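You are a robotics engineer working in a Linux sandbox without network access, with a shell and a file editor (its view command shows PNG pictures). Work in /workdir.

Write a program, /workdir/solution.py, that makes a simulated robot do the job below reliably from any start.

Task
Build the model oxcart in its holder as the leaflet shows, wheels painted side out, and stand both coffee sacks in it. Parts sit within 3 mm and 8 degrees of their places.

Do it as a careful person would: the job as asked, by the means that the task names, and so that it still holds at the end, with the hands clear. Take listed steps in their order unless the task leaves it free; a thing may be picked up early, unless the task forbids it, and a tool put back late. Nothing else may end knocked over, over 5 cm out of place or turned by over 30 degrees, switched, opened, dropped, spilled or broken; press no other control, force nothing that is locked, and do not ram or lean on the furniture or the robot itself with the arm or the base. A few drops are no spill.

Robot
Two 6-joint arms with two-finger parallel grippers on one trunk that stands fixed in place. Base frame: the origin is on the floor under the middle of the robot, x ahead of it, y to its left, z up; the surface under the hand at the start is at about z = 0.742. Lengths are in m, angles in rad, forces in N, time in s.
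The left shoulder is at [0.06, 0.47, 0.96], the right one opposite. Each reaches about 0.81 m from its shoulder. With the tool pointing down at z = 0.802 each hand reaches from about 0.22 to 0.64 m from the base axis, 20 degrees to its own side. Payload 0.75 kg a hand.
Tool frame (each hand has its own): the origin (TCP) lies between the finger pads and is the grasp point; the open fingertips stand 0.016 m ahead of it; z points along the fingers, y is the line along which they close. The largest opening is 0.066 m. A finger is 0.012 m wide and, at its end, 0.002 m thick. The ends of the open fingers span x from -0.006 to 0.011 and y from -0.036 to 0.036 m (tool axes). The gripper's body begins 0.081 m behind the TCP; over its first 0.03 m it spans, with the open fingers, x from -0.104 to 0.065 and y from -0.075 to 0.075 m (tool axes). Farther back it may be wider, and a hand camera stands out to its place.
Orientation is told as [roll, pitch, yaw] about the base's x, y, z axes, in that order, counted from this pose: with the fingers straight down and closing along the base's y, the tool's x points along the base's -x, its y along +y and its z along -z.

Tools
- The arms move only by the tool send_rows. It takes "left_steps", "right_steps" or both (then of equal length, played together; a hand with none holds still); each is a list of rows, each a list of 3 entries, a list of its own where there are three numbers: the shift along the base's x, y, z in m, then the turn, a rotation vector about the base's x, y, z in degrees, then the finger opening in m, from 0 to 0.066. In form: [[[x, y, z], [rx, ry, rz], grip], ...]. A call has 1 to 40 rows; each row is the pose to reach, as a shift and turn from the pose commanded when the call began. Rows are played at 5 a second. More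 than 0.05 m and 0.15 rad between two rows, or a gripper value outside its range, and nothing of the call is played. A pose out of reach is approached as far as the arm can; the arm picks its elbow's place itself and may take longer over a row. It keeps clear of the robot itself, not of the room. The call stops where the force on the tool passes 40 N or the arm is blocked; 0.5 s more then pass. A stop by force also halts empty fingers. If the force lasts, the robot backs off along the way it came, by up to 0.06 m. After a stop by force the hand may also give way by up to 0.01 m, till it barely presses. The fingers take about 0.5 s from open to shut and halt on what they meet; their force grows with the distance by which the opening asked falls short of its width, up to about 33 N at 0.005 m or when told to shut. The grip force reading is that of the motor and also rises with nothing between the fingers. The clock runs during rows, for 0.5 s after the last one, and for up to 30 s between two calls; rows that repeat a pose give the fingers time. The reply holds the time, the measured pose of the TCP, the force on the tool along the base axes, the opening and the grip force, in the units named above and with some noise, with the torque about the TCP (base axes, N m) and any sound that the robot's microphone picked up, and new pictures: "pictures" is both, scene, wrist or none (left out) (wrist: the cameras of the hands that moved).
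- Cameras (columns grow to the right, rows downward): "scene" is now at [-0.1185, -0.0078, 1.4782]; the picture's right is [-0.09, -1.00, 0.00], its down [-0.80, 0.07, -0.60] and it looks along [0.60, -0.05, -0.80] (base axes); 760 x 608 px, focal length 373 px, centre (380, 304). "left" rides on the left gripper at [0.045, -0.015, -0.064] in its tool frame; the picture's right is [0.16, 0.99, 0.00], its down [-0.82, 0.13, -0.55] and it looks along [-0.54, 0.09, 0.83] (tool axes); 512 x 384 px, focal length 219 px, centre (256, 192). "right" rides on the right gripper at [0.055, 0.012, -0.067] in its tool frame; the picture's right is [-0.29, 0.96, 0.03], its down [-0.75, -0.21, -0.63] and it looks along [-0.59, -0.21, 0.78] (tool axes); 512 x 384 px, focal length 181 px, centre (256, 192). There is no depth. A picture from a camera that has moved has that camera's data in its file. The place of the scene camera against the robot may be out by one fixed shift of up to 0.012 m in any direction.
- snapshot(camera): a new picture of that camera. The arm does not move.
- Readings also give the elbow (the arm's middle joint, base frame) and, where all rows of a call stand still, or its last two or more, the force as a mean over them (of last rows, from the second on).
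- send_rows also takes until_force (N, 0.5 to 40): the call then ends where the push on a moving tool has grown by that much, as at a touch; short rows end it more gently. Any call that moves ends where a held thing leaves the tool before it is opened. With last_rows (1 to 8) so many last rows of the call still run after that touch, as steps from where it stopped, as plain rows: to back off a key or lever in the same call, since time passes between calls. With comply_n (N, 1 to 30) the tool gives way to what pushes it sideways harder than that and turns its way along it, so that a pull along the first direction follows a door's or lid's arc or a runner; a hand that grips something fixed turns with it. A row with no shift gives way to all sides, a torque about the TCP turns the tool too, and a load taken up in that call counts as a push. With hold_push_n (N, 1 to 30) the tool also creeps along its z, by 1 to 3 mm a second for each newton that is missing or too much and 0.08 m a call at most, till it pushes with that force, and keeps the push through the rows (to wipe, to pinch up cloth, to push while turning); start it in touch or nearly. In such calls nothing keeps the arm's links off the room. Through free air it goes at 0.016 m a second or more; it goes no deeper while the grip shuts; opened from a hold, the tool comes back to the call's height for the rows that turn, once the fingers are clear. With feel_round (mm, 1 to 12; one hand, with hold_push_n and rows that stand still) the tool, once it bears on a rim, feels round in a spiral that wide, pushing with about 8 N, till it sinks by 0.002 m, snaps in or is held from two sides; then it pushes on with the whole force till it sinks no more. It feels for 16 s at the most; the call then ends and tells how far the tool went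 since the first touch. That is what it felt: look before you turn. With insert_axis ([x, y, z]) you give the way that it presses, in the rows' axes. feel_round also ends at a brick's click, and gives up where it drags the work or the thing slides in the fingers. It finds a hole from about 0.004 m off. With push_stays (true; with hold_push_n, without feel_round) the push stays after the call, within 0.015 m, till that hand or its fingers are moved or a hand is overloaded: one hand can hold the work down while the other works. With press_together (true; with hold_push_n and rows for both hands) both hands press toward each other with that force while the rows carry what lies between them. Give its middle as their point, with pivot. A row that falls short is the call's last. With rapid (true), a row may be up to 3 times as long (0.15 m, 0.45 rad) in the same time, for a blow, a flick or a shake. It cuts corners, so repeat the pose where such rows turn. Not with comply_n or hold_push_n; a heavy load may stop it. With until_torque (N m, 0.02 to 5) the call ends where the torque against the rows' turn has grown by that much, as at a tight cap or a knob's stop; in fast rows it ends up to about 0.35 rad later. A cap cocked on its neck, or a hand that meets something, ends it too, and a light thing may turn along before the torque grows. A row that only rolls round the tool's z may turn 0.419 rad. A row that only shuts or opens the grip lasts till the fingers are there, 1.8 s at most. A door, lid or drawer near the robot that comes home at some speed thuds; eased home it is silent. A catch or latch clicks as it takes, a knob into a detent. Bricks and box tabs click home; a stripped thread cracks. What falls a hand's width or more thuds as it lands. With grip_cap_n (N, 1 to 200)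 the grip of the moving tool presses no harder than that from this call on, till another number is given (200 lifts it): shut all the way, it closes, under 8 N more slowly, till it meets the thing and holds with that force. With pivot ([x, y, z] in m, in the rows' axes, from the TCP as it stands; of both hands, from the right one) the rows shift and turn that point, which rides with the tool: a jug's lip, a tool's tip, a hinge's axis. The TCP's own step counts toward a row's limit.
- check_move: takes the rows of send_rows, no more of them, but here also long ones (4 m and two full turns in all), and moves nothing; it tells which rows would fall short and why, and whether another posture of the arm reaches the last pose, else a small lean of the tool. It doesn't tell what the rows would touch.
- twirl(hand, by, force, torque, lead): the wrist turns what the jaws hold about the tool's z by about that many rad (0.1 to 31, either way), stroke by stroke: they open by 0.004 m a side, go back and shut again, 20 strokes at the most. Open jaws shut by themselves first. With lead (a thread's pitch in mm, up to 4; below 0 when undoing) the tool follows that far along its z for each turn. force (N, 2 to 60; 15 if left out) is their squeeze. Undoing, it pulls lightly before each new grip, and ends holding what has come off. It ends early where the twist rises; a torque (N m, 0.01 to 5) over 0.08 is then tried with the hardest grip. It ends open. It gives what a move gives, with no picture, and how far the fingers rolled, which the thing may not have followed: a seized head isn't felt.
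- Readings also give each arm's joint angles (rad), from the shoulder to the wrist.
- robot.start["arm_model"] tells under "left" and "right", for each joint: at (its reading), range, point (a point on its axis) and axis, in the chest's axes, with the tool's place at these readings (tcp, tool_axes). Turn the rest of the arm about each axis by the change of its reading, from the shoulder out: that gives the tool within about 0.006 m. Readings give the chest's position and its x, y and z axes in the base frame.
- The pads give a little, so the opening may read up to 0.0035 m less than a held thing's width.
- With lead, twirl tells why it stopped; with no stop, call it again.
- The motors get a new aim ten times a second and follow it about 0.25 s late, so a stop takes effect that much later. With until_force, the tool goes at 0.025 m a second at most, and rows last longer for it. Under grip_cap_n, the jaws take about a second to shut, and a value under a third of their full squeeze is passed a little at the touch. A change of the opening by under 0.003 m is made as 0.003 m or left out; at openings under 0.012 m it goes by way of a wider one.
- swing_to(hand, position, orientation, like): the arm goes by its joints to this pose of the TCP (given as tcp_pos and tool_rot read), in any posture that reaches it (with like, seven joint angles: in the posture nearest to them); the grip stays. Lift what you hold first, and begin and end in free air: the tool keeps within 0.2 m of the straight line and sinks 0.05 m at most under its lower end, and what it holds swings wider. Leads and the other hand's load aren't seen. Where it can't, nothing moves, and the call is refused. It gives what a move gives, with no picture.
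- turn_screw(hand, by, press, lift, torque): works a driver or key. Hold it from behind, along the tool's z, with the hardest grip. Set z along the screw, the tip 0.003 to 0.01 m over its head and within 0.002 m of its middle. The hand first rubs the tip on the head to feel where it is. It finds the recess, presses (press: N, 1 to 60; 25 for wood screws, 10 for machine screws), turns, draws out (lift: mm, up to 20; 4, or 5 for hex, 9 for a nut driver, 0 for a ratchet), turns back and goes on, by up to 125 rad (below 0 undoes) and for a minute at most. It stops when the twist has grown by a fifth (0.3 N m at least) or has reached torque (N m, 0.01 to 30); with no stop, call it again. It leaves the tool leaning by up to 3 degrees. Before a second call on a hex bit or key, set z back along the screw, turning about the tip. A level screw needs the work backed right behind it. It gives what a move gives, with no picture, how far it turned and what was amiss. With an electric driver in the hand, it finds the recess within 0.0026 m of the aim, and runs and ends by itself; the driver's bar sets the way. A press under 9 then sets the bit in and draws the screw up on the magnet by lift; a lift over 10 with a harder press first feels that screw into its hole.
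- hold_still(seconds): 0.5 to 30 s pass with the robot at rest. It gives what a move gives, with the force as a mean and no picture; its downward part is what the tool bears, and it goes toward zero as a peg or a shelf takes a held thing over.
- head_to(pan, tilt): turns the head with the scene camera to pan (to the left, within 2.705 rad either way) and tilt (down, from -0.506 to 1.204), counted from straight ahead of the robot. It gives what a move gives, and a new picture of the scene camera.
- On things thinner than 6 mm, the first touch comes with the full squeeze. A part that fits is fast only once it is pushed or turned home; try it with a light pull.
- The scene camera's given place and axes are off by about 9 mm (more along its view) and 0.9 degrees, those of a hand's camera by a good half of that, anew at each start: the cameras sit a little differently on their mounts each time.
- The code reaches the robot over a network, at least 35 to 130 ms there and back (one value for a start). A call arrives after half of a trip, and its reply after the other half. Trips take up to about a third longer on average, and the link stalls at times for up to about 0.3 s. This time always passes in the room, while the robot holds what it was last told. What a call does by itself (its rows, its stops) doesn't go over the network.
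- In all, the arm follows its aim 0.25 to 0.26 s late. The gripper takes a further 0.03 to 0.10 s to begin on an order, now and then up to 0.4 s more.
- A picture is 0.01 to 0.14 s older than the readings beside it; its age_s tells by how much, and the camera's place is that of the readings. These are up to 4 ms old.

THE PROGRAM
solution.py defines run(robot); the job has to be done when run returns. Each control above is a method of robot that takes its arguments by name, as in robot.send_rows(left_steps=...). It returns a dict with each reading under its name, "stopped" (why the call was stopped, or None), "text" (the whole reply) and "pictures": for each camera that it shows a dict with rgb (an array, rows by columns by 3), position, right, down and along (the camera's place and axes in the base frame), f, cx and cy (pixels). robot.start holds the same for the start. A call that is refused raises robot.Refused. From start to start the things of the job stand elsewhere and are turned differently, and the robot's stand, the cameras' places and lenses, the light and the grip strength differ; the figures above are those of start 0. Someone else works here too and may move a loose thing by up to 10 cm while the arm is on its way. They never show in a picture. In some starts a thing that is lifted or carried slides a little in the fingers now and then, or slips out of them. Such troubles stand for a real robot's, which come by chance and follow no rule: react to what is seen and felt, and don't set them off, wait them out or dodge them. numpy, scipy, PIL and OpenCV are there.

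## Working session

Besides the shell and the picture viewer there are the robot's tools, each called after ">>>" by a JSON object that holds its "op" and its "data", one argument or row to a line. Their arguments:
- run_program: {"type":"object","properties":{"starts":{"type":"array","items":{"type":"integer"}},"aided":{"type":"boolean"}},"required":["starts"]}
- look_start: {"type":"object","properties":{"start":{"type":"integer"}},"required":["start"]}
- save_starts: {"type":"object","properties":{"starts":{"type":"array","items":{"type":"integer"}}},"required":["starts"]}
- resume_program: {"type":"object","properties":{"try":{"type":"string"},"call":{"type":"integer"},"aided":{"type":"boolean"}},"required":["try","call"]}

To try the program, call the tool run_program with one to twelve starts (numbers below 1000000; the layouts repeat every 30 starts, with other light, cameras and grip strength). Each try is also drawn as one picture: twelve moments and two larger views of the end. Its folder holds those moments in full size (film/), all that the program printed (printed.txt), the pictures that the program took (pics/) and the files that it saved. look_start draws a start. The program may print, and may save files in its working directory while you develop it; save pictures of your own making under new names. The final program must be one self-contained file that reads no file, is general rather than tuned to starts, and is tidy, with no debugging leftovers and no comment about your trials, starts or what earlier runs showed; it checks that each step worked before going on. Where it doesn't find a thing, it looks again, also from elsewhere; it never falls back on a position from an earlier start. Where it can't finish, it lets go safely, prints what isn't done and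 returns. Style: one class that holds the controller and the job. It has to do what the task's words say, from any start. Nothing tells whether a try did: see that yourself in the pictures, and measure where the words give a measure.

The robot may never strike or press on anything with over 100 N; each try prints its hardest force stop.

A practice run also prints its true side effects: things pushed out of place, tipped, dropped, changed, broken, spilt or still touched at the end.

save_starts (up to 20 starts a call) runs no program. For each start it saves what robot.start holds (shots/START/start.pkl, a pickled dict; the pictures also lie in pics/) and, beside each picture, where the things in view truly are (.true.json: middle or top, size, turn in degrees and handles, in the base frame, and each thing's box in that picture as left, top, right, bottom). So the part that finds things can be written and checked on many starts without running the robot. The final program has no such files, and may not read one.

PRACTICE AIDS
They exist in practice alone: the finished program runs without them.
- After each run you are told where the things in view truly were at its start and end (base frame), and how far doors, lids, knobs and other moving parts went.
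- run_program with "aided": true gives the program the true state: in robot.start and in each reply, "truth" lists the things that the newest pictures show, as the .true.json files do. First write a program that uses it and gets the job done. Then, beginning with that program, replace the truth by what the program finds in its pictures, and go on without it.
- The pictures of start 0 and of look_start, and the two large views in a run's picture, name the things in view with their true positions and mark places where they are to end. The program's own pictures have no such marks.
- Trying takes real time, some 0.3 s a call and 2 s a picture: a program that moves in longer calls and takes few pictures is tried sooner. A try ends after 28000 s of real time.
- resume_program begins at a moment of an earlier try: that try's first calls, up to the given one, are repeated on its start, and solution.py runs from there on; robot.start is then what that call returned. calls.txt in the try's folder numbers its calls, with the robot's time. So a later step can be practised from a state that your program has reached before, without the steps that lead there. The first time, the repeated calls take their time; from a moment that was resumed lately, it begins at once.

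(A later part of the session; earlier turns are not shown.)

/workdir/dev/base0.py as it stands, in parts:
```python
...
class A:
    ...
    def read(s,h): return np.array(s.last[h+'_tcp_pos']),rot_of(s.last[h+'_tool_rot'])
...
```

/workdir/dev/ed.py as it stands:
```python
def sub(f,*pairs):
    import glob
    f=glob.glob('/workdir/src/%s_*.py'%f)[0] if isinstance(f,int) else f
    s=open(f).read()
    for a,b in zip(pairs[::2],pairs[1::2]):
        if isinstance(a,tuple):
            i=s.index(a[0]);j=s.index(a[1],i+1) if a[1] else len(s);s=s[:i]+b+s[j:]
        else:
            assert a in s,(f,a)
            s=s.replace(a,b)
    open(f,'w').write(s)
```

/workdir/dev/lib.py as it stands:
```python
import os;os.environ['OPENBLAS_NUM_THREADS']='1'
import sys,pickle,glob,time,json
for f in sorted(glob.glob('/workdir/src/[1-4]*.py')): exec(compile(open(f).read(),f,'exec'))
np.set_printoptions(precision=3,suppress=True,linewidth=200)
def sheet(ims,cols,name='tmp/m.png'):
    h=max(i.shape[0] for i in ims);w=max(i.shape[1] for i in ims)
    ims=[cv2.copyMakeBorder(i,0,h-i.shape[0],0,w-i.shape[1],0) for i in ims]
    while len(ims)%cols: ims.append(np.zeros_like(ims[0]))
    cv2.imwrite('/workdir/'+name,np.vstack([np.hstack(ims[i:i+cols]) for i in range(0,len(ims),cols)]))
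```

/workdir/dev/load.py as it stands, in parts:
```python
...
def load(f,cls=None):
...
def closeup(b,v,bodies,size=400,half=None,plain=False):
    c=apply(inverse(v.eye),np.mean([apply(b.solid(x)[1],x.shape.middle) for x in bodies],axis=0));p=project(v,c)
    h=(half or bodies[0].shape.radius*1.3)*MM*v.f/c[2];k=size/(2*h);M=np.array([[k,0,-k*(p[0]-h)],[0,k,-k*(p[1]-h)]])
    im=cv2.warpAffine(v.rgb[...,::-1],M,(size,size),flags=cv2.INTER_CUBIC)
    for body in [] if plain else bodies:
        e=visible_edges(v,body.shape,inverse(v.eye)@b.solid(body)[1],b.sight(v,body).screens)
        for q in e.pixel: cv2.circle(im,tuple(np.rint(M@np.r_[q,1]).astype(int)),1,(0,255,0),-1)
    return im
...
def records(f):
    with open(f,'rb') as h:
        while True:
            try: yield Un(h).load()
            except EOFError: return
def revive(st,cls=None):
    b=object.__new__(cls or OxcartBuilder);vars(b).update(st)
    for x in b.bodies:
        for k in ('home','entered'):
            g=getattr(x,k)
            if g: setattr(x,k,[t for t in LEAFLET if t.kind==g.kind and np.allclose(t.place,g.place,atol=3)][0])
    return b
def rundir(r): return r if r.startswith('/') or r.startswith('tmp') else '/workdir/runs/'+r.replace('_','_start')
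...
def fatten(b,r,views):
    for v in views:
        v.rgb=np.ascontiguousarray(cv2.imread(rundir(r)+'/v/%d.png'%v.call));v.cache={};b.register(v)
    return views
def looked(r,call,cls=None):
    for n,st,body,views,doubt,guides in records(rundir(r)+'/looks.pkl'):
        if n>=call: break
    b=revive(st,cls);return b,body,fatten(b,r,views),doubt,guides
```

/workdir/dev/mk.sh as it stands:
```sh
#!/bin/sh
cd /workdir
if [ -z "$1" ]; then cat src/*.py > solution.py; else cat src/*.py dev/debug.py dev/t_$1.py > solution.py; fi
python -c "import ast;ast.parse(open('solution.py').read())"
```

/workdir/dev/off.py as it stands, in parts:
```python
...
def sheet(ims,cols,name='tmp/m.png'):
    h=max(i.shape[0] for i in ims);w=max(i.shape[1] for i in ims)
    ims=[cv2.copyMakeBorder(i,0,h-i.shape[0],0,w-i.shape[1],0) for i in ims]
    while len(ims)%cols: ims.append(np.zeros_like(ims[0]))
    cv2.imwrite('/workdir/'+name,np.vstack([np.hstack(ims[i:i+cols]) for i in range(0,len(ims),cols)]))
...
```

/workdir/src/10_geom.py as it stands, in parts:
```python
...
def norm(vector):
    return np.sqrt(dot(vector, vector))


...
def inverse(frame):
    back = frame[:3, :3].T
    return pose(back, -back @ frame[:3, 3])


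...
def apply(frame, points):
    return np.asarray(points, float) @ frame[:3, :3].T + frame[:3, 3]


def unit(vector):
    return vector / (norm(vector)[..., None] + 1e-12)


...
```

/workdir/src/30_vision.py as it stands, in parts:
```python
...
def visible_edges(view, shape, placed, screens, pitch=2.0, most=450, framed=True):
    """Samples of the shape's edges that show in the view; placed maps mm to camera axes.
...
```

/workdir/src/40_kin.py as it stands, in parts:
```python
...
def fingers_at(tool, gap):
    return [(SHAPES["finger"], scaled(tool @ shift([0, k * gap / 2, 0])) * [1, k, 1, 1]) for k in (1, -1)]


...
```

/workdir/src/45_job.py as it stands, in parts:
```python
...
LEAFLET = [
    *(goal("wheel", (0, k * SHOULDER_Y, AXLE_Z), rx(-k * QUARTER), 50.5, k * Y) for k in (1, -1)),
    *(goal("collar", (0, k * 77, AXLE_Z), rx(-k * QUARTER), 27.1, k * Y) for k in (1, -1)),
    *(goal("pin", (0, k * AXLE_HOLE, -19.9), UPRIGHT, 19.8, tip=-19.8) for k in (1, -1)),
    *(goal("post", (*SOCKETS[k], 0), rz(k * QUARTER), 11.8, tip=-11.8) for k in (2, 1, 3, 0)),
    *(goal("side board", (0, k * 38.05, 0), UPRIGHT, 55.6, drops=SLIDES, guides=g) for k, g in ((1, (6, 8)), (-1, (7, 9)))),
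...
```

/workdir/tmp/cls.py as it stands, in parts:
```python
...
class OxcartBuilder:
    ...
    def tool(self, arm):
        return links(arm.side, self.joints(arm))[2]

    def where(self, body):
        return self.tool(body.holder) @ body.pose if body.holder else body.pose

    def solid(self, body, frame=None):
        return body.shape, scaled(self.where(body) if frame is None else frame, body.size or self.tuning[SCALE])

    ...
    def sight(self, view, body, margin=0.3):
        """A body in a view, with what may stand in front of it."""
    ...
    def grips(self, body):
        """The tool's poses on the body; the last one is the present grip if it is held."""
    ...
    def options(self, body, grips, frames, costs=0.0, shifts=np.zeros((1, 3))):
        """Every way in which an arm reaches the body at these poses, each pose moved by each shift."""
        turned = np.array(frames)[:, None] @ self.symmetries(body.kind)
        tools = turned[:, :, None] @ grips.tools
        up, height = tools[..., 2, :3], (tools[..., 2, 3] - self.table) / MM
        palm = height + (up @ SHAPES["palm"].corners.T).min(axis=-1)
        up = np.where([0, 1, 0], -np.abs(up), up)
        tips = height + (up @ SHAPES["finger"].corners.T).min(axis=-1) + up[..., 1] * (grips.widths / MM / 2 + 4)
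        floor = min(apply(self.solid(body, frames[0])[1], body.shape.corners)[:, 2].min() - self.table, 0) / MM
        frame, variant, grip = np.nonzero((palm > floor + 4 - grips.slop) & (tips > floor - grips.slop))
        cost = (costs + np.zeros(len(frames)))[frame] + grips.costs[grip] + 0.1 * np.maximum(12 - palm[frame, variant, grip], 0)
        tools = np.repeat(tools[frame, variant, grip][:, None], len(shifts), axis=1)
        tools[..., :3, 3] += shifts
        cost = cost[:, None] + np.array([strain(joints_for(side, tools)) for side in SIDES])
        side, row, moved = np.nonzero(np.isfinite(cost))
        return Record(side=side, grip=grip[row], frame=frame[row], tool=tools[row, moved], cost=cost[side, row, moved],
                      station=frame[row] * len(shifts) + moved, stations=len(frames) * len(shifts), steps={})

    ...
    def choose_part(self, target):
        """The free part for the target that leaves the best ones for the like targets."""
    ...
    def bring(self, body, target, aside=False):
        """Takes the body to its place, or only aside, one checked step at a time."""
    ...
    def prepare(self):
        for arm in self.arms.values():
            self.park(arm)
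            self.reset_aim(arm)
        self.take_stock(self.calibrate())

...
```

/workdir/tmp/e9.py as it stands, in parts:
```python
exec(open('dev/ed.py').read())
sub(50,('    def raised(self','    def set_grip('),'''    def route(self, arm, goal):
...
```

```bash
cd /workdir; cat > tmp/y.py <<'E'
exec(open('dev/load.py').read())
for r in ('019_7','019_9','019_4','019_3'):
  last=None
  for n,st,body,views,doubt,guides in records(rundir(r)+'/looks.pkl'):
    if body.kind in('pin','collar'):
        b=revive(st);arm=body.holder or b.arms[views[-1].camera];T=b.tool(arm);P=inverse(T)@b.where(body)
        c=apply(P,body.shape.core*b.mm)*1e3;tip=min(apply(M,s.corners)[:,2].min() for s,M in fingers_at(T,arm.gap))
        if norm(c)<22: print(r,n,body.kind[:3],arm.side[0],'held' if body.holder else 'free',''.join(v.camera[0] for v in views),np.round(c,1),'' if body.holder else 'tip over table %.1f, body bottom %.1f'%((tip-b.table)*1e3,(apply(b.solid(body)[1],body.shape.corners)[:,2].min()-b.table)*1e3))
E
python tmp/y.py
```

```text
019_7 76 col l free lll [ 4.2 -0.  15.8] tip over table 0.1, body bottom -0.1
019_7 79 col l held l [ 3.9 -0.8 15.5] 
019_7 81 col l held l [ 4.  -0.8 15.3] 
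019_7 96 col r free rrr [ 1.6  0.1 15.2] tip over table -0.1, body bottom -1.8
019_7 103 col r held r [ 3.4  0.2 14.9] 
019_7 105 col r held r [ 3.4  0.2 15. ] 
019_7 117 pin l free lll [ 5.3  1.  12.2] tip over table 2.2, body bottom 1.8
019_7 123 pin l held l [ 5.4 -0.4 12.4] 
019_7 126 pin l held l [ 5.4 -0.4 12.3] 
019_7 286 col l free lll [ 3.5  1.2 17.8] tip over table 0.4, body bottom -0.4
019_7 291 col l held l [ 3.8  0.5 17.1] 
019_7 298 col l held rrl [ 3.7  0.2 17.3] 
019_7 301 col l held rrllr [ 4.   0.2 16.7] 
019_7 304 col l held lr [ 4.1  0.3 16.5] 
019_7 321 col l free lll [ 3.6  0.1 15.2] tip over table 0.5, body bottom -1.5
019_7 324 col l held l [ 3.7  0.1 14.7] 
019_7 327 col l held l [ 3.7  0.1 14.7] 
019_7 345 col r free rrr [ 4.3  0.1 19.2] tip over table 0.7, body bottom -1.2
019_7 355 col r held r [ 5.1  0.1 19.3] 
019_7 361 col r held llr [ 5.1  0.1 19.3] 
019_7 364 col r held llrlr [ 5.4  0.  18.7] 
019_7 367 col r held lr [ 5.5  0.  18.4] 
019_7 382 pin l free lll [ 5.6 -0.5 13.3] tip over table 3.0, body bottom 1.1
019_7 387 pin l held l [ 5.2 -0.4 11.4] 
019_7 389 pin l held l [ 5.3 -0.4 11.3] 
019_7 402 pin l free lll [ 2.6 -0.4 12.8] tip over table 0.8, body bottom 0.6
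019_7 405 pin l held l [ 2.7 -0.3 13.2] 
019_7 411 pin l held rrl [ 2.4 -0.3 13.4] 
019_7 414 pin l held rrllr [ 2.   0.  14.1] 
019_7 417 pin l held lr [ 2.   0.3 14. ] 
019_9 100 col r free rrr [ 2.7  0.7 16. ] tip over table 1.5, body bottom -0.7
019_9 107 col r held r [ 4.5  0.2 15.7] 
019_9 109 col r held r [ 4.5  0.2 15.7] 
019_9 184 col l free lll [ 2.8  0.6 15.3] tip over table 1.5, body bottom -0.2
019_9 187 col l held l [ 2.3  0.3 15.4] 
019_9 193 col l held rrl [ 2.5  0.3 15.1] 
019_9 196 col l held rrllr [ 1.3  0.2 15.7] 
019_9 199 col l held lr [ 1.2  0.2 15.8] 
019_9 213 col r free rrr [ 2.6 -1.1 16.2] tip over table 1.3, body bottom 0.1
019_9 216 col r held r [ 2.6  0.1 15.3] 
019_9 222 col r held llr [ 2.7  0.2 15.2] 
019_9 225 col r held llrlr [ 2.3  0.1 15.8] 
019_9 229 col r held lr [ 2.1 -0.  16. ] 
019_9 232 col r held lr [ 2.1  0.  16. ] 
019_9 249 pin l free lll [ 1.1  1.1 12. ] tip over table 0.7, body bottom -0.0
019_9 252 pin l held l [ 2.1 -0.  10.1] 
019_4 75 col r free rrr [ 3.6  0.5 13.9] tip over table 0.0, body bottom -0.9
019_4 80 col r held r [ 3.5  0.2 12.8] 
019_4 82 col r held r [ 3.6  0.1 12.4] 
019_4 94 pin l free lll [ 1.   0.1 11.4] tip over table -0.0, body bottom 0.0
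019_4 97 pin l held l [ 1.1 -0.1  9.7] 
019_3 76 col l free lll [ 3.   0.3 13.2] tip over table -1.3, body bottom -1.9
019_3 79 col l held l [ 4.3 -0.6 11.4] 
```

```bash
cd /workdir; cat > tmp/e.py <<'E'
exec(open('dev/ed.py').read())
sub(70,'(tips > floor - grips.slop)','(tips > floor - 3 * grips.slop)')
E
python tmp/e.py; cat > dev/t_part.py <<'E'
def test(b):
    global LIMIT,UNTIL
    LIMIT,UNTIL=5,760
    n=int(os.getcwd().split('start')[-1])
    b.prepare()
    for t in (LEAFLET[14:]+LEAFLET[6:14] if n in (18,21,28) else LEAFLET[6:]):
        b.bring(b.choose_part(t),t)
E
dev/mk.sh part
```

```text
(no output)
```

>>> {"op": "run_program", "data": {
  "starts": [17,18,19,21,26,27,28,29],
  "aided": true
}}

```text
start 17: the program ran to its end; ended at 413 s after 176 calls; force stops 0; side effects: none; picture: runs/020_start17/film.png
truly, at the start (base frame, m): painted wheel middle [0.431, 0.103, 0.754], turned -83.0 degrees; axle collar middle [0.457, -0.181, 0.747], turned 160.0 degrees; painted wheel middle [0.347, -0.143, 0.754], turned -47.0 degrees; axle collar middle [0.354, 0.12, 0.747], turned -19.0 degrees; grooved post middle [0.6, 0.282, 0.793], turned -62.0 degrees; grooved post middle [0.62, 0.238, 0.793], turned 115.0 degrees; grooved post middle [0.64, 0.194, 0.793], turned 115.0 degrees; grooved post middle [0.66, 0.15, 0.793], turned 115.0 degrees; linchpin middle [0.411, 0.422, 0.748], turned -122.0 degrees; linchpin middle [0.309, 0.252, 0.748], turned 30.0 degrees; linchpin middle [0.351, 0.067, 0.748], turned 120.0 degrees; side board middle [0.572, -0.183, 0.778], turned -1.0 degrees; side board middle [0.57, -0.261, 0.778], turned -1.0 degrees; end board middle [0.571, -0.222, 0.778], turned 179.0 degrees; end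 board middle [0.57, -0.3, 0.778], turned 179.0 degrees; ox yoke middle [0.325, 0.399, 0.753], turned -121.0 degrees
truly, at the end (base frame, m): painted wheel middle [0.431, 0.103, 0.754], turned -83.0 degrees; axle collar middle [0.457, -0.181, 0.747], turned 160.0 degrees; painted wheel middle [0.347, -0.143, 0.754], turned -47.0 degrees; axle collar middle [0.354, 0.12, 0.747], turned -19.0 degrees; grooved post middle [0.599, 0.282, 0.793], turned -63.0 degrees; grooved post middle [0.618, 0.237, 0.793], turned 114.0 degrees; grooved post middle [0.638, 0.193, 0.793], turned 114.0 degrees; grooved post middle [0.607, 0.022, 0.85], turned -178.0 degrees; linchpin middle [0.411, 0.422, 0.748], turned -122.0 degrees; linchpin middle [0.309, 0.252, 0.748], turned 30.0 degrees; linchpin middle [0.351, 0.067, 0.748], turned 120.0 degrees; side board middle [0.572, -0.183, 0.778], turned -1.0 degrees; side board middle [0.57, -0.261, 0.778], turned -1.0 degrees; end board middle [0.571, -0.222, 0.778], turned 179.0 degrees; end board middle [0.57, -0.3, 0.778], turned 179.0 degrees; ox yoke middle [0.325, 0.399, 0.753], turned -121.0 degrees
po too many troubles
calls 176 clock 413 real 864 wait 364 cpu 161

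start 18: the program ran to its end; ended at 738 s after 325 calls; force stops 0; side effects: none; picture: runs/020_start18/film.png
truly, at the start (base frame, m): painted wheel middle [0.365, 0.174, 0.744], turned 112.0 degrees; axle collar middle [0.556, -0.084, 0.737], turned -126.0 degrees; painted wheel middle [0.316, -0.17, 0.744], turned 89.0 degrees; axle collar middle [0.248, -0.347, 0.737], turned 2.0 degrees; grooved post middle [0.579, 0.348, 0.784], turned -14.0 degrees; grooved post middle [0.571, 0.299, 0.784], turned 80.0 degrees; grooved post middle [0.563, 0.251, 0.784], turned 80.0 degrees; grooved post middle [0.555, 0.202, 0.784], turned 80.0 degrees; linchpin middle [0.465, 0.345, 0.738], turned -163.0 degrees; linchpin middle [0.669, 0.273, 0.738], turned -155.0 degrees; linchpin middle [0.57, 0.12, 0.738], turned -97.0 degrees; side board middle [0.431, -0.214, 0.768], turned 19.0 degrees; side board middle [0.457, -0.288, 0.768], turned 19.0 degrees; end board middle [0.444, -0.251, 0.768], turned -161.0 degrees; end board middle [0.47, -0.326, 0.768], turned -161.0 degrees; ox yoke middle [0.466, 0.447, 0.743], turned -101.0 degrees
truly, at the end (base frame, m): painted wheel middle [0.365, 0.174, 0.744], turned 112.0 degrees; axle collar middle [0.556, -0.084, 0.737], turned -126.0 degrees; painted wheel middle [0.316, -0.17, 0.744], turned 89.0 degrees; axle collar middle [0.248, -0.347, 0.737], turned 2.0 degrees; grooved post middle [0.579, 0.347, 0.784], turned -14.0 degrees; grooved post middle [0.571, 0.299, 0.784], turned 80.0 degrees; grooved post middle [0.564, 0.022, 0.842], turned 173.0 degrees; grooved post middle [0.554, 0.202, 0.784], turned 80.0 degrees; linchpin middle [0.323, 0.013, 0.808], turned -6.0 degrees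; linchpin middle [0.669, 0.273, 0.738], turned -155.0 degrees; linchpin middle [0.57, 0.12, 0.738], turned -97.0 degrees; side board middle [0.431, -0.214, 0.768], turned 19.0 degrees; side board middle [0.457, -0.288, 0.768], turned 19.0 degrees; end board middle [0.444, -0.251, 0.768], turned -161.0 degrees; end board middle [0.47, -0.326, 0.768], turned -161.0 degrees; ox yoke middle [0.324, 0.013, 0.806], turned -97.0 degrees
yo pi* sa sa po too many troubles
calls 325 clock 738 real 1222 wait 654 cpu 199

start 19: the program ran to its end; ended at 562 s after 260 calls; force stops 0; side effects: none; picture: runs/020_start19/film.png
truly, at the start (base frame, m): painted wheel middle [0.385, 0.191, 0.758], turned -94.0 degrees; axle collar middle [0.519, -0.083, 0.751], turned 0.0 degrees; painted wheel middle [0.407, -0.208, 0.758], turned 42.0 degrees; axle collar middle [0.395, 0.093, 0.751], turned 125.0 degrees; grooved post middle [0.55, 0.392, 0.796], turned 80.0 degrees; grooved post middle [0.542, 0.346, 0.796], turned 80.0 degrees; grooved post middle [0.533, 0.299, 0.796], turned 80.0 degrees; grooved post middle [0.525, 0.253, 0.796], turned 80.0 degrees; linchpin middle [0.284, 0.261, 0.752], turned 20.0 degrees; linchpin middle [0.305, 0.086, 0.752], turned -94.0 degrees; side board middle [0.635, -0.165, 0.781], turned 2.0 degrees; side board middle [0.638, -0.24, 0.781], turned 2.0 degrees; end board middle [0.636, -0.203, 0.781], turned -178.0 degrees; end board middle [0.639, -0.278, 0.781], turned -178.0 degrees; ox yoke middle [0.396, 0.429, 0.757], turned 123.0 degrees; little coffee sack middle [0.618, -0.392, 0.78], turned -170.0 degrees
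truly, at the end (base frame, m): painted wheel middle [0.385, 0.191, 0.758], turned -94.0 degrees; axle collar middle [0.519, -0.083, 0.751], turned 0.0 degrees; painted wheel middle [0.407, -0.208, 0.758], turned 42.0 degrees; axle collar middle [0.395, 0.093, 0.751], turned 125.0 degrees; grooved post middle [0.597, 0.051, 0.851], turned -174.0 degrees; grooved post middle [0.542, 0.345, 0.796], turned 79.0 degrees; grooved post middle [0.604, -0.02, 0.851], turned 95.0 degrees; grooved post middle [0.525, 0.253, 0.796], turned 79.0 degrees; linchpin middle [0.284, 0.261, 0.752], turned 20.0 degrees; linchpin middle [0.61, -0.074, 0.752], turned 133.0 degrees; linchpin middle [0.305, 0.086, 0.752], turned -94.0 degrees; side board middle [0.635, -0.165, 0.781], turned 2.0 degrees; side board middle [0.638, -0.24, 0.781], turned 2.0 degrees; end board middle [0.636, -0.203, 0.781], turned -178.0 degrees; end board middle [0.639, -0.278, 0.781], turned -178.0 degrees; ox yoke middle [0.396, 0.429, 0.757], turned 123.0 degrees
po po* too many troubles
calls 260 clock 562 real 1139 wait 503 cpu 225

start 21: the program ran to its end; ended at 758 s after 368 calls; force stops 0; side effects: none; picture: runs/020_start21/film.png
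truly, at the start (base frame, m): painted wheel middle [0.381, 0.138, 0.752], turned -78.0 degrees; axle collar middle [0.308, 0.001, 0.744], turned -121.0 degrees; painted wheel middle [0.304, -0.322, 0.752], turned -26.0 degrees; axle collar middle [0.355, -0.146, 0.744], turned -41.0 degrees; grooved post middle [0.585, 0.29, 0.791], turned -66.0 degrees; grooved post middle [0.6, 0.244, 0.791], turned 20.0 degrees; grooved post middle [0.616, 0.199, 0.791], turned 103.0 degrees; grooved post middle [0.631, 0.153, 0.791], turned 109.0 degrees; linchpin middle [0.391, -0.026, 0.754], turned -97.0 degrees; linchpin middle [0.434, 0.328, 0.746], turned -133.0 degrees; linchpin middle [0.312, 0.278, 0.746], turned -65.0 degrees; side board middle [0.51, -0.233, 0.775], turned 10.0 degrees; side board middle [0.523, -0.309, 0.775], turned 10.0 degrees; end board middle [0.516, -0.271, 0.775], turned -170.0 degrees; end board middle [0.529, -0.347, 0.775], turned -170.0 degrees; ox yoke middle [0.468, 0.398, 0.751], turned -178.0 degrees
truly, at the end (base frame, m): painted wheel middle [0.381, 0.138, 0.752], turned -78.0 degrees; axle collar middle [0.308, 0.001, 0.744], turned -121.0 degrees; painted wheel middle [0.304, -0.322, 0.752], turned -26.0 degrees; axle collar middle [0.355, -0.146, 0.744], turned -41.0 degrees; grooved post middle [0.585, 0.29, 0.791], turned -66.0 degrees; grooved post middle [0.6, 0.244, 0.791], turned 20.0 degrees; grooved post middle [0.616, 0.199, 0.791], turned 103.0 degrees; grooved post middle [0.631, 0.153, 0.791], turned 109.0 degrees; linchpin middle [0.391, -0.026, 0.754], turned -97.0 degrees; linchpin middle [0.336, -0.05, 0.814], turned -25.0 degrees; side board middle [0.51, -0.233, 0.775], turned 10.0 degrees; side board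 middle [0.523, -0.309, 0.775], turned 10.0 degrees; end board middle [0.516, -0.271, 0.775], turned -170.0 degrees; end board middle [0.529, -0.347, 0.775], turned -170.0 degrees; ox yoke middle [0.337, -0.051, 0.812], turned -92.0 degrees; little coffee sack middle [0.487, -0.056, 0.856], turned 4.0 degrees
yo pi** sa sa*** too many troubles
calls 368 clock 758 real 1337 wait 704 cpu 234

start 26: the program ran to its end; ended at 342 s after 143 calls; force stops 0; side effects: none; picture: runs/020_start26/film.png
truly, at the start (base frame, m): painted wheel middle [0.406, 0.109, 0.761], turned -88.0 degrees; axle collar middle [0.39, 0.208, 0.754], turned 48.0 degrees; painted wheel middle [0.397, -0.117, 0.761], turned -86.0 degrees; axle collar middle [0.337, -0.378, 0.754], turned -37.0 degrees; grooved post middle [0.624, 0.33, 0.799], turned 66.0 degrees; grooved post middle [0.605, 0.287, 0.799], turned 153.0 degrees; grooved post middle [0.586, 0.244, 0.799], turned 66.0 degrees; grooved post middle [0.567, 0.201, 0.799], turned 66.0 degrees; linchpin middle [0.664, 0.405, 0.755], turned -50.0 degrees; linchpin middle [0.356, 0.237, 0.755], turned 15.0 degrees; linchpin middle [0.678, 0.154, 0.755], turned -179.0 degrees; side board middle [0.611, -0.151, 0.784], turned -3.0 degrees; side board middle [0.619, -0.227, 0.784], turned -3.0 degrees; end board middle [0.621, -0.19, 0.784], turned 177.0 degrees; end board middle [0.617, -0.265, 0.784], turned 177.0 degrees; ox yoke middle [0.348, 0.341, 0.76], turned -97.0 degrees
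truly, at the end (base frame, m): painted wheel middle [0.406, 0.109, 0.761], turned -88.0 degrees; axle collar middle [0.39, 0.208, 0.754], turned 48.0 degrees; painted wheel middle [0.397, -0.117, 0.761], turned -86.0 degrees; axle collar middle [0.337, -0.378, 0.754], turned -37.0 degrees; grooved post middle [0.624, 0.33, 0.799], turned 66.0 degrees; grooved post middle [0.616, 0.028, 0.854], turned 176.0 degrees; grooved post middle [0.586, 0.244, 0.799], turned 66.0 degrees; grooved post middle [0.567, 0.201, 0.799], turned 66.0 degrees; linchpin middle [0.664, 0.405, 0.755], turned -50.0 degrees; linchpin middle [0.356, 0.237, 0.755], turned 15.0 degrees; linchpin middle [0.678, 0.154, 0.755], turned -179.0 degrees; side board middle [0.611, -0.151, 0.784], turned -3.0 degrees; side board middle [0.619, -0.227, 0.784], turned -3.0 degrees; end board middle [0.621, -0.19, 0.784], turned 177.0 degrees; end board middle [0.617, -0.265, 0.784], turned 177.0 degrees; ox yoke middle [0.348, 0.341, 0.76], turned -97.0 degrees
po too many troubles
calls 143 clock 342 real 839 wait 276 cpu 181

start 27: the program ran to its end; ended at 598 s after 242 calls; force stops 0; side effects: none; picture: runs/020_start27/film.png
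truly, at the start (base frame, m): painted wheel middle [0.433, 0.118, 0.754], turned 76.0 degrees; axle collar middle [0.322, 0.086, 0.746], turned 79.0 degrees; painted wheel middle [0.367, -0.15, 0.754], turned 151.0 degrees; axle collar middle [0.259, -0.32, 0.746], turned 161.0 degrees; grooved post middle [0.698, 0.212, 0.794], turned 71.0 degrees; grooved post middle [0.682, 0.165, 0.794], turned 71.0 degrees; grooved post middle [0.666, 0.118, 0.794], turned 71.0 degrees; grooved post middle [0.649, 0.072, 0.794], turned -107.0 degrees; linchpin middle [0.578, 0.342, 0.748], turned -41.0 degrees; linchpin middle [0.358, 0.047, 0.748], turned 39.0 degrees; linchpin middle [0.516, 0.222, 0.748], turned -78.0 degrees; side board middle [0.496, -0.252, 0.778], turned 15.0 degrees; side board middle [0.516, -0.329, 0.778], turned 15.0 degrees; end board middle [0.506, -0.29, 0.778], turned -165.0 degrees; end board middle [0.526, -0.367, 0.778], turned -165.0 degrees; ox yoke middle [0.378, 0.303, 0.753], turned -160.0 degrees
truly, at the end (base frame, m): painted wheel middle [0.433, 0.118, 0.754], turned 76.0 degrees; axle collar middle [0.322, 0.086, 0.746], turned 79.0 degrees; painted wheel middle [0.367, -0.15, 0.754], turned 151.0 degrees; axle collar middle [0.259, -0.32, 0.746], turned 161.0 degrees; grooved post middle [0.583, -0.014, 0.853], turned 174.0 degrees; grooved post middle [0.578, -0.089, 0.853], turned 85.0 degrees; grooved post middle [0.665, 0.121, 0.794], turned 72.0 degrees; grooved post middle [0.649, 0.073, 0.794], turned -106.0 degrees; linchpin middle [0.358, 0.047, 0.748], turned 39.0 degrees; side board middle [0.496, -0.252, 0.778], turned 15.0 degrees; side board middle [0.516, -0.329, 0.778], turned 15.0 degrees; end board middle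 [0.506, -0.29, 0.778], turned -165.0 degrees; end board middle [0.526, -0.367, 0.778], turned -165.0 degrees; ox yoke middle [0.378, 0.303, 0.753], turned -160.0 degrees; little coffee sack middle [0.328, -0.378, 0.777], turned -149.0 degrees; little coffee sack middle [0.521, -0.442, 0.777], turned -115.0 degrees
po po too many troubles
calls 242 clock 598 real 1014 wait 493 cpu 178

start 28: the program ran to its end; ended at 636 s after 294 calls; force stops 0; side effects: none; picture: runs/020_start28/film.png
truly, at the start (base frame, m): painted wheel middle [0.395, 0.136, 0.761], turned -6.0 degrees; axle collar middle [0.318, -0.086, 0.753], turned -84.0 degrees; painted wheel middle [0.311, -0.303, 0.761], turned 10.0 degrees; axle collar middle [0.615, -0.145, 0.753], turned -13.0 degrees; grooved post middle [0.626, 0.179, 0.801], turned 107.0 degrees; grooved post middle [0.641, 0.132, 0.801], turned 107.0 degrees; grooved post middle [0.656, 0.084, 0.801], turned 107.0 degrees; grooved post middle [0.671, 0.037, 0.801], turned -157.0 degrees; linchpin middle [0.588, 0.377, 0.755], turned 175.0 degrees; linchpin middle [0.458, 0.244, 0.755], turned -100.0 degrees; side board middle [0.468, -0.192, 0.785], turned 26.0 degrees; side board middle [0.503, -0.263, 0.785], turned 26.0 degrees; end board middle [0.486, -0.228, 0.785], turned -154.0 degrees; end board middle [0.521, -0.299, 0.785], turned -154.0 degrees; ox yoke middle [0.316, 0.317, 0.76], turned 89.0 degrees; little coffee sack middle [0.419, -0.551, 0.784], turned 7.0 degrees
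truly, at the end (base frame, m): painted wheel middle [0.395, 0.136, 0.761], turned -6.0 degrees; axle collar middle [0.318, -0.086, 0.753], turned -84.0 degrees; painted wheel middle [0.311, -0.303, 0.761], turned 10.0 degrees; axle collar middle [0.615, -0.145, 0.753], turned -13.0 degrees; grooved post middle [0.626, 0.179, 0.801], turned 107.0 degrees; grooved post middle [0.641, 0.132, 0.801], turned 107.0 degrees; grooved post middle [0.656, 0.084, 0.801], turned 107.0 degrees; grooved post middle [0.671, 0.037, 0.801], turned -157.0 degrees; linchpin middle [0.334, -0.041, 0.825], turned 41.0 degrees; linchpin middle [0.458, 0.244, 0.755], turned -100.0 degrees; side board middle [0.468, -0.192, 0.785], turned 26.0 degrees; side board middle [0.503, -0.263, 0.785], turned 26.0 degrees; end board middle [0.486, -0.228, 0.785], turned -154.0 degrees; end board middle [0.521, -0.299, 0.785], turned -154.0 degrees; ox yoke middle [0.334, -0.04, 0.823], turned -91.0 degrees; little coffee sack middle [0.489, -0.041, 0.869], turned -144.0 degrees
yo pi** sa sa* too many troubles
calls 294 clock 636 real 1088 wait 575 cpu 179

start 29: the program ran to its end; ended at 273 s after 111 calls; force stops 0; side effects: none; picture: runs/020_start29/film.png
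truly, at the start (base frame, m): painted wheel middle [0.399, 0.199, 0.759], turned -84.0 degrees; axle collar middle [0.436, 0.014, 0.759], turned -94.0 degrees; painted wheel middle [0.365, -0.116, 0.759], turned 49.0 degrees; axle collar middle [0.304, 0.014, 0.751], turned -175.0 degrees; grooved post middle [0.626, 0.327, 0.801], turned 93.0 degrees; grooved post middle [0.63, 0.274, 0.801], turned 93.0 degrees; grooved post middle [0.633, 0.222, 0.801], turned 97.0 degrees; grooved post middle [0.636, 0.17, 0.801], turned 93.0 degrees; linchpin middle [0.505, 0.116, 0.752], turned 140.0 degrees; linchpin middle [0.504, 0.327, 0.752], turned 8.0 degrees; linchpin middle [0.372, 0.112, 0.752], turned -53.0 degrees; side board middle [0.55, -0.144, 0.784], turned 157.0 degrees; side board middle [0.517, -0.221, 0.784], turned 157.0 degrees; end board middle [0.533, -0.182, 0.784], turned 157.0 degrees; end board middle [0.5, -0.259, 0.784], turned 157.0 degrees; ox yoke middle [0.325, 0.379, 0.758], turned -105.0 degrees
truly, at the end (base frame, m): painted wheel middle [0.399, 0.199, 0.759], turned -84.0 degrees; axle collar middle [0.436, 0.014, 0.759], turned -94.0 degrees; painted wheel middle [0.365, -0.116, 0.759], turned 49.0 degrees; axle collar middle [0.304, 0.014, 0.751], turned -175.0 degrees; grooved post middle [0.626, 0.327, 0.801], turned 93.0 degrees; grooved post middle [0.63, 0.274, 0.801], turned 93.0 degrees; grooved post middle [0.633, 0.222, 0.801], turned 97.0 degrees; grooved post middle [0.636, 0.17, 0.801], turned 93.0 degrees; linchpin middle [0.505, 0.116, 0.752], turned 140.0 degrees; linchpin middle [0.504, 0.327, 0.752], turned 8.0 degrees; linchpin middle [0.372, 0.112, 0.752], turned -53.0 degrees; side board middle [0.55, -0.144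, 0.784], turned 157.0 degrees; side board middle [0.517, -0.221, 0.784], turned 157.0 degrees; end board middle [0.533, -0.182, 0.784], turned 157.0 degrees; end board middle [0.5, -0.259, 0.784], turned 157.0 degrees; ox yoke middle [0.325, 0.379, 0.758], turned -105.0 degrees
too many troubles
calls 111 clock 273 real 826 wait 211 cpu 215
```

```bash
cd /workdir; cat > dev/lg.sh <<'E'
#!/bin/sh
# lg.sh RUN START [N] [all]
f=/workdir/runs/$1_start$2/log.txt
if [ -z "$4" ]; then grep "^\[" $f | grep -v "  look\|offset\|Traceback\|\] stock\|  gap\|DONE" | sed 's/ [0-9]*s\]//;s/^\[//' | uniq -f1 | tail -${3:-10} | cut -c1-150; else grep "^\[" $f | grep -v "Traceback\|\] stock" | sed 's/ [0-9]*s\] */ /;s/^\[//;s/, / /g' | awk -v a=$3 -v b=$4 '$1>=a&&$1<=b' | cut -c1-190; fi
E
for n in 17 18 19 21 26 27 28 29; do echo == $n; dev/lg.sh 020 $n 30 | sed 's/\[.*//'; done
```

```text
== 17
67 PLAN 6 post  pL-44>fL-44!6 
77 PLAN 6 post  hR-27>hL74>fL55 
93 PLAN 6 post  hL80>fL55 
110 PLAN 6 post  fL55 
130 PLAN 7 post  pL54>hR74>fR55 
135 TROUBLE the post isn't where it was
144 SEEK post False 
144 TROUBLE the post is lost
152 SEEK post False 
152 TROUBLE the post is lost
160 SEEK post False 
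160 TROUBLE the post is lost
168 SEEK post False 
168 TROUBLE the post is lost
176 SEEK post False 
176 TROUBLE the post is lost
== 18
67 PLAN 14 yoke  pL0>fL0 
78 PLAN 14 yoke  fL4 
96 PLAN 15 pin  pL22>fL-68 
109 PLAN 15 pin  fL-65 
128 TROUBLE the pin isn't in its place
128 PLAN 15 pin  pL59>fL57 
140 PLAN 15 pin  fL57 
157 PLAN 16 sack  pR33>fR33 
168 PLAN 16 sack  fR33 
187 PLAN 17 sack  pR22>fR22 
200 PLAN 17 sack  fR21 
218 PLAN 6 post  pL0>hR-70>hL105>fL55 
233 PLAN 6 post  hR-71>hL87>fL55 
251 PLAN 6 post  hL62>fL55 
268 PLAN 6 post  fL56 
288 PLAN 7 post  pL22>hR-40>fR-66 
292 TROUBLE the post isn't where it was
301 SEEK post False 
301 TROUBLE the post is lost
309 SEEK post False 
309 TROUBLE the post is lost
317 SEEK post False 
317 TROUBLE the post is lost
325 SEEK post False 
325 TROUBLE the post is lost
== 19
67 PLAN 6 post  pL53>fL55 
77 PLAN 6 post  fL54 
95 PLAN 7 post  pL11>hR30>fR66 
112 PLAN 7 post  hR53>fR66 
131 PLAN 7 post  fR66 
201 TROUBLE the post doesn't go in
202 PLAN 7 post  fR55 
221 PLAN 8 post  pL23>fL22 
227 TROUBLE the post isn't where it was
236 SEEK post False 
236 TROUBLE the post is lost
244 SEEK post False 
244 TROUBLE the post is lost
252 SEEK post False 
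252 TROUBLE the post is lost
260 SEEK post False 
260 TROUBLE the post is lost
== 21
67 PLAN 14 yoke  pL0>fL0 
78 PLAN 14 yoke  fL1 
95 PLAN 15 pin  pL33>fL-57 
107 PLAN 15 pin  fL-57 
128 TROUBLE the pin isn't in its place
128 PLAN 15 pin  pL59>fL57 
140 PLAN 15 pin  fL57 
163 TROUBLE the pin isn't in its place
163 PLAN 15 pin  pR54>fR57 
179 PLAN 15 pin  fR55 
205 PLAN 16 sack  pR22>fR22 
218 PLAN 16 sack  fR21 
238 PLAN 17 sack  pR11>fR11 
250 PLAN 17 sack  fR11 
271 TROUBLE the sack isn't in its place
271 PLAN 17 sack  pR22>fR22 
284 PLAN 17 sack  fR22 
305 TROUBLE the sack isn't in its place
305 PLAN 17 sack  pR22>fR22 
318 PLAN 17 sack  fR22 
338 TROUBLE the sack isn't in its place
338 PLAN 17 sack  pR22>fR22 
350 PLAN 17 sack  fR22 
368 TROUBLE no way to bring the post
== 26
67 PLAN 6 post  pL55>fL55 
77 PLAN 6 post  fL57 
97 PLAN 7 post  pL43>hR77>fR55!3 
102 TROUBLE the post isn't where it was
111 SEEK post False 
111 TROUBLE the post is lost
119 SEEK post False 
119 TROUBLE the post is lost
127 SEEK post False 
127 TROUBLE the post is lost
135 SEEK post False 
135 TROUBLE the post is lost
143 SEEK post False 
143 TROUBLE the post is lost
== 27
67 PLAN 6 post  pL-33>hR29>fR66!4 
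80 PLAN 6 post  hR45>fR66!4 
98 PLAN 6 post  fR66!3 
116 PLAN 7 post  pL-33>hR-60>fR-77 
127 PLAN 7 post  hR-46>fR-77 
143 PLAN 7 post  fR-77 
161 PLAN 8 post  pL45>fL44 
166 TROUBLE the post isn't where it was
182 SEEK post False 
182 TROUBLE the post is lost
197 SEEK post False 
197 TROUBLE the post is lost
212 SEEK post False 
212 TROUBLE the post is lost
227 SEEK post False 
227 TROUBLE the post is lost
242 SEEK post False 
242 TROUBLE the post is lost
== 28
67 PLAN 14 yoke  pL0>fL0 
78 PLAN 14 yoke  fL1 
95 PLAN 15 pin  pL22>fL-68 
110 PLAN 15 pin  fL-68 
130 TROUBLE the pin isn't in its place
130 PLAN 15 pin  pL62>fL57 
143 PLAN 15 pin  fL57 
163 TROUBLE the pin isn't in its place
163 PLAN 15 pin  pL50>fL57 
179 PLAN 15 pin  fL56 
198 PLAN 16 sack  pR33>fR33 
211 PLAN 16 sack  fR33 
230 PLAN 17 sack  pR22>fR22 
246 PLAN 17 sack  fR22 
264 TROUBLE the sack isn't in its place
264 PLAN 17 sack  pR22>fR22 
276 PLAN 17 sack  fR22 
294 TROUBLE no way to bring the post
== 29
67 PLAN 6 post  pL44>fL44 
70 TROUBLE the post isn't where it was
79 SEEK post False 
79 TROUBLE the post is lost
87 SEEK post False 
87 TROUBLE the post is lost
95 SEEK post False 
95 TROUBLE the post is lost
103 SEEK post False 
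103 TROUBLE the post is lost
111 SEEK post False 
111 TROUBLE the post is lost
```

```bash
cd /workdir; dev/lg.sh 020 17 67 77; dev/lg.sh 020 17 130 135; dev/lg.sh 020 19 221 227; dev/lg.sh 020 29 67 70; cat > tmp/x.py <<'E'
exec(open('dev/load.py').read())
ims=[]
for r,c in (('020_17',135),('020_18',292),('020_19',227),('020_26',102),('020_27',166),('020_29',70)):
    b,body,views,doubt,guides=looked(r,c)
    ims.append(closeup(b,views[-1],[body],340,half=70))
sheet(ims,3)
E
python tmp/x.py
```

```text
67 PLAN 6 post  pL-44>fL-44!6 [656.8 160.1 763.7]
70 look post 0.57/0.25 lP143:0.6 lC294:0.8 d [-0.5 -0.6 1.2 0.1 0.2 4.9] w [-0.5 -0.6 1.2]
72 look post 0.51/0.24 lP153:0.5 lC292:0.8 lP200:0.5 lC287:0.8 d [-1.6 -0.7 0.1 -0.6 2.2 0.2] w [-1.6 -0.7 0.1]
74 look post 0.47/0.22 lP158:0.5 lC292:0.7 lP219:0.4 lC289:0.7 lP185:0.5 lC277:0.7 d [2.9 2.3 -0.4 1.7 -3.0 7.5] w [2.9 2.3 -0.4]
75 gap 14.6 of 15.27
77 look post 0.44/0.19 lP244:0.4 lC341:0.7 d [0.0 0.0 0.0 0.0 0.0 0.0] w [0.0 0.0 0.0]
77 PLAN 6 post  hR-27>hL74>fL55 [654.2 160.4 793.6]
130 look post 0.63/0.31 lP223:0.6 lC127:0.9 rP285:0.6 rC261:0.9 d [-1.5 0.6 0.1 -0.5 0.7 0.5] w [-1.5 0.6 0.1]
130 offset [0.7 0.6 0.9]
130 DONE post
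130 PLAN 7 post  pL54>hR74>fR55 [616.3 248.5 763.8]
135 look post 0.41/0.22 lP208:0.4 lC369:0.7 d [0.0 0.0 0.0 0.0 0.0 0.0] w [0.0 0.0 0.0]
135 TROUBLE the post isn't where it was
221 look post 0.69/0.37 lP144:0.6 lC304:0.8 rP327:0.8 rC97:0.9 d [-0.4 -0.7 0.8 0.1 0.6 -1.5] w [-0.4 -0.7 0.8]
221 offset [0.6 0.4 1.4]
221 DONE post
221 PLAN 8 post  pL23>fL22 [529.6 256.2 769.2]
225 look post 0.46/0.28 lP127:0.5 lC213:0.8 d [1.0 0.2 0.5 -0.0 -0.4 1.0] w [1.0 0.2 0.5]
227 look post 0.44/0.25 lP128:0.5 lC211:0.8 lP140:0.4 lC212:0.7 d [0.0 0.0 0.0 0.0 0.0 0.0] w [0.0 0.0 0.0]
227 TROUBLE the post isn't where it was
67 PLAN 6 post  pL44>fL44 [626.4 277.5 772.0]
70 look post 0.39/0.23 lP181:0.4 lC361:0.7 d [0.0 0.0 0.0 0.0 0.0 0.0] w [0.0 0.0 0.0]
70 TROUBLE the post isn't where it was
```

View /workdir/tmp/m.png

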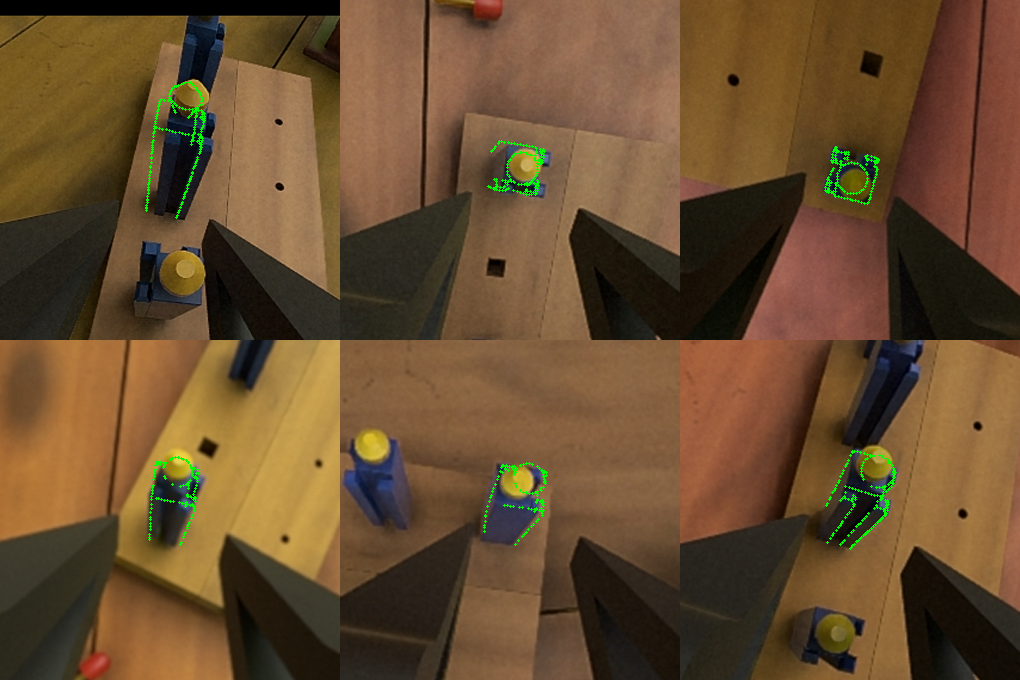

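```bash
cd /workdir; cat > tmp/x.py <<'E'
exec(open('dev/load.py').read())
c=[]
for r in ('020_17','020_18','020_19','020_27'):
    seen=set()
    for n,st,body,views,doubt,guides in records(rundir(r)+'/looks.pkl'):
        if body.kind!='post': continue
        b=revive(st);v=views[-1];fatten(b,r,[v])
        p=apply(inverse(v.eye)@b.solid(body)[1],[0,0,50]);ax=(inverse(v.eye)@b.where(body))[:3,:3]
        e=visible_edges(v,body.shape,inverse(v.eye)@b.solid(body)[1],b.sight(v,body).screens)
        c.append((len(e.index),r,n,unit(-p)@ax,closeup(b,v,[body],330,half=42,plain=True)))
c.sort(key=lambda x:-x[0]);ims=[];used=[]
for k,r,n,d,im in c:
    if all(norm(d-u)>.45 for u in used): used.append(d);ims.append(np.uint8(255*(im/255.)**.6));print(k,r,n,d)
sheet(ims[:12],4)
E
python tmp/x.py | head -12
```

```text
337 020_27 80 [-0.23  0.92  0.33]
330 020_27 116 [0.9  0.07 0.43]
282 020_19 215 [-0.29  0.65  0.71]
280 020_17 130 [0.66 0.65 0.39]
259 020_18 246 [ 0.12  0.45 -0.88]
241 020_18 228 [0.5  0.19 0.84]
234 020_17 88 [-0.89  0.11 -0.45]
193 020_17 135 [-0.03 -0.73  0.69]
176 020_19 101 [-0.06  0.29  0.96]
145 020_19 95 [0.95 0.32 0.05]
114 020_27 166 [-0.16 -0.36  0.92]
```

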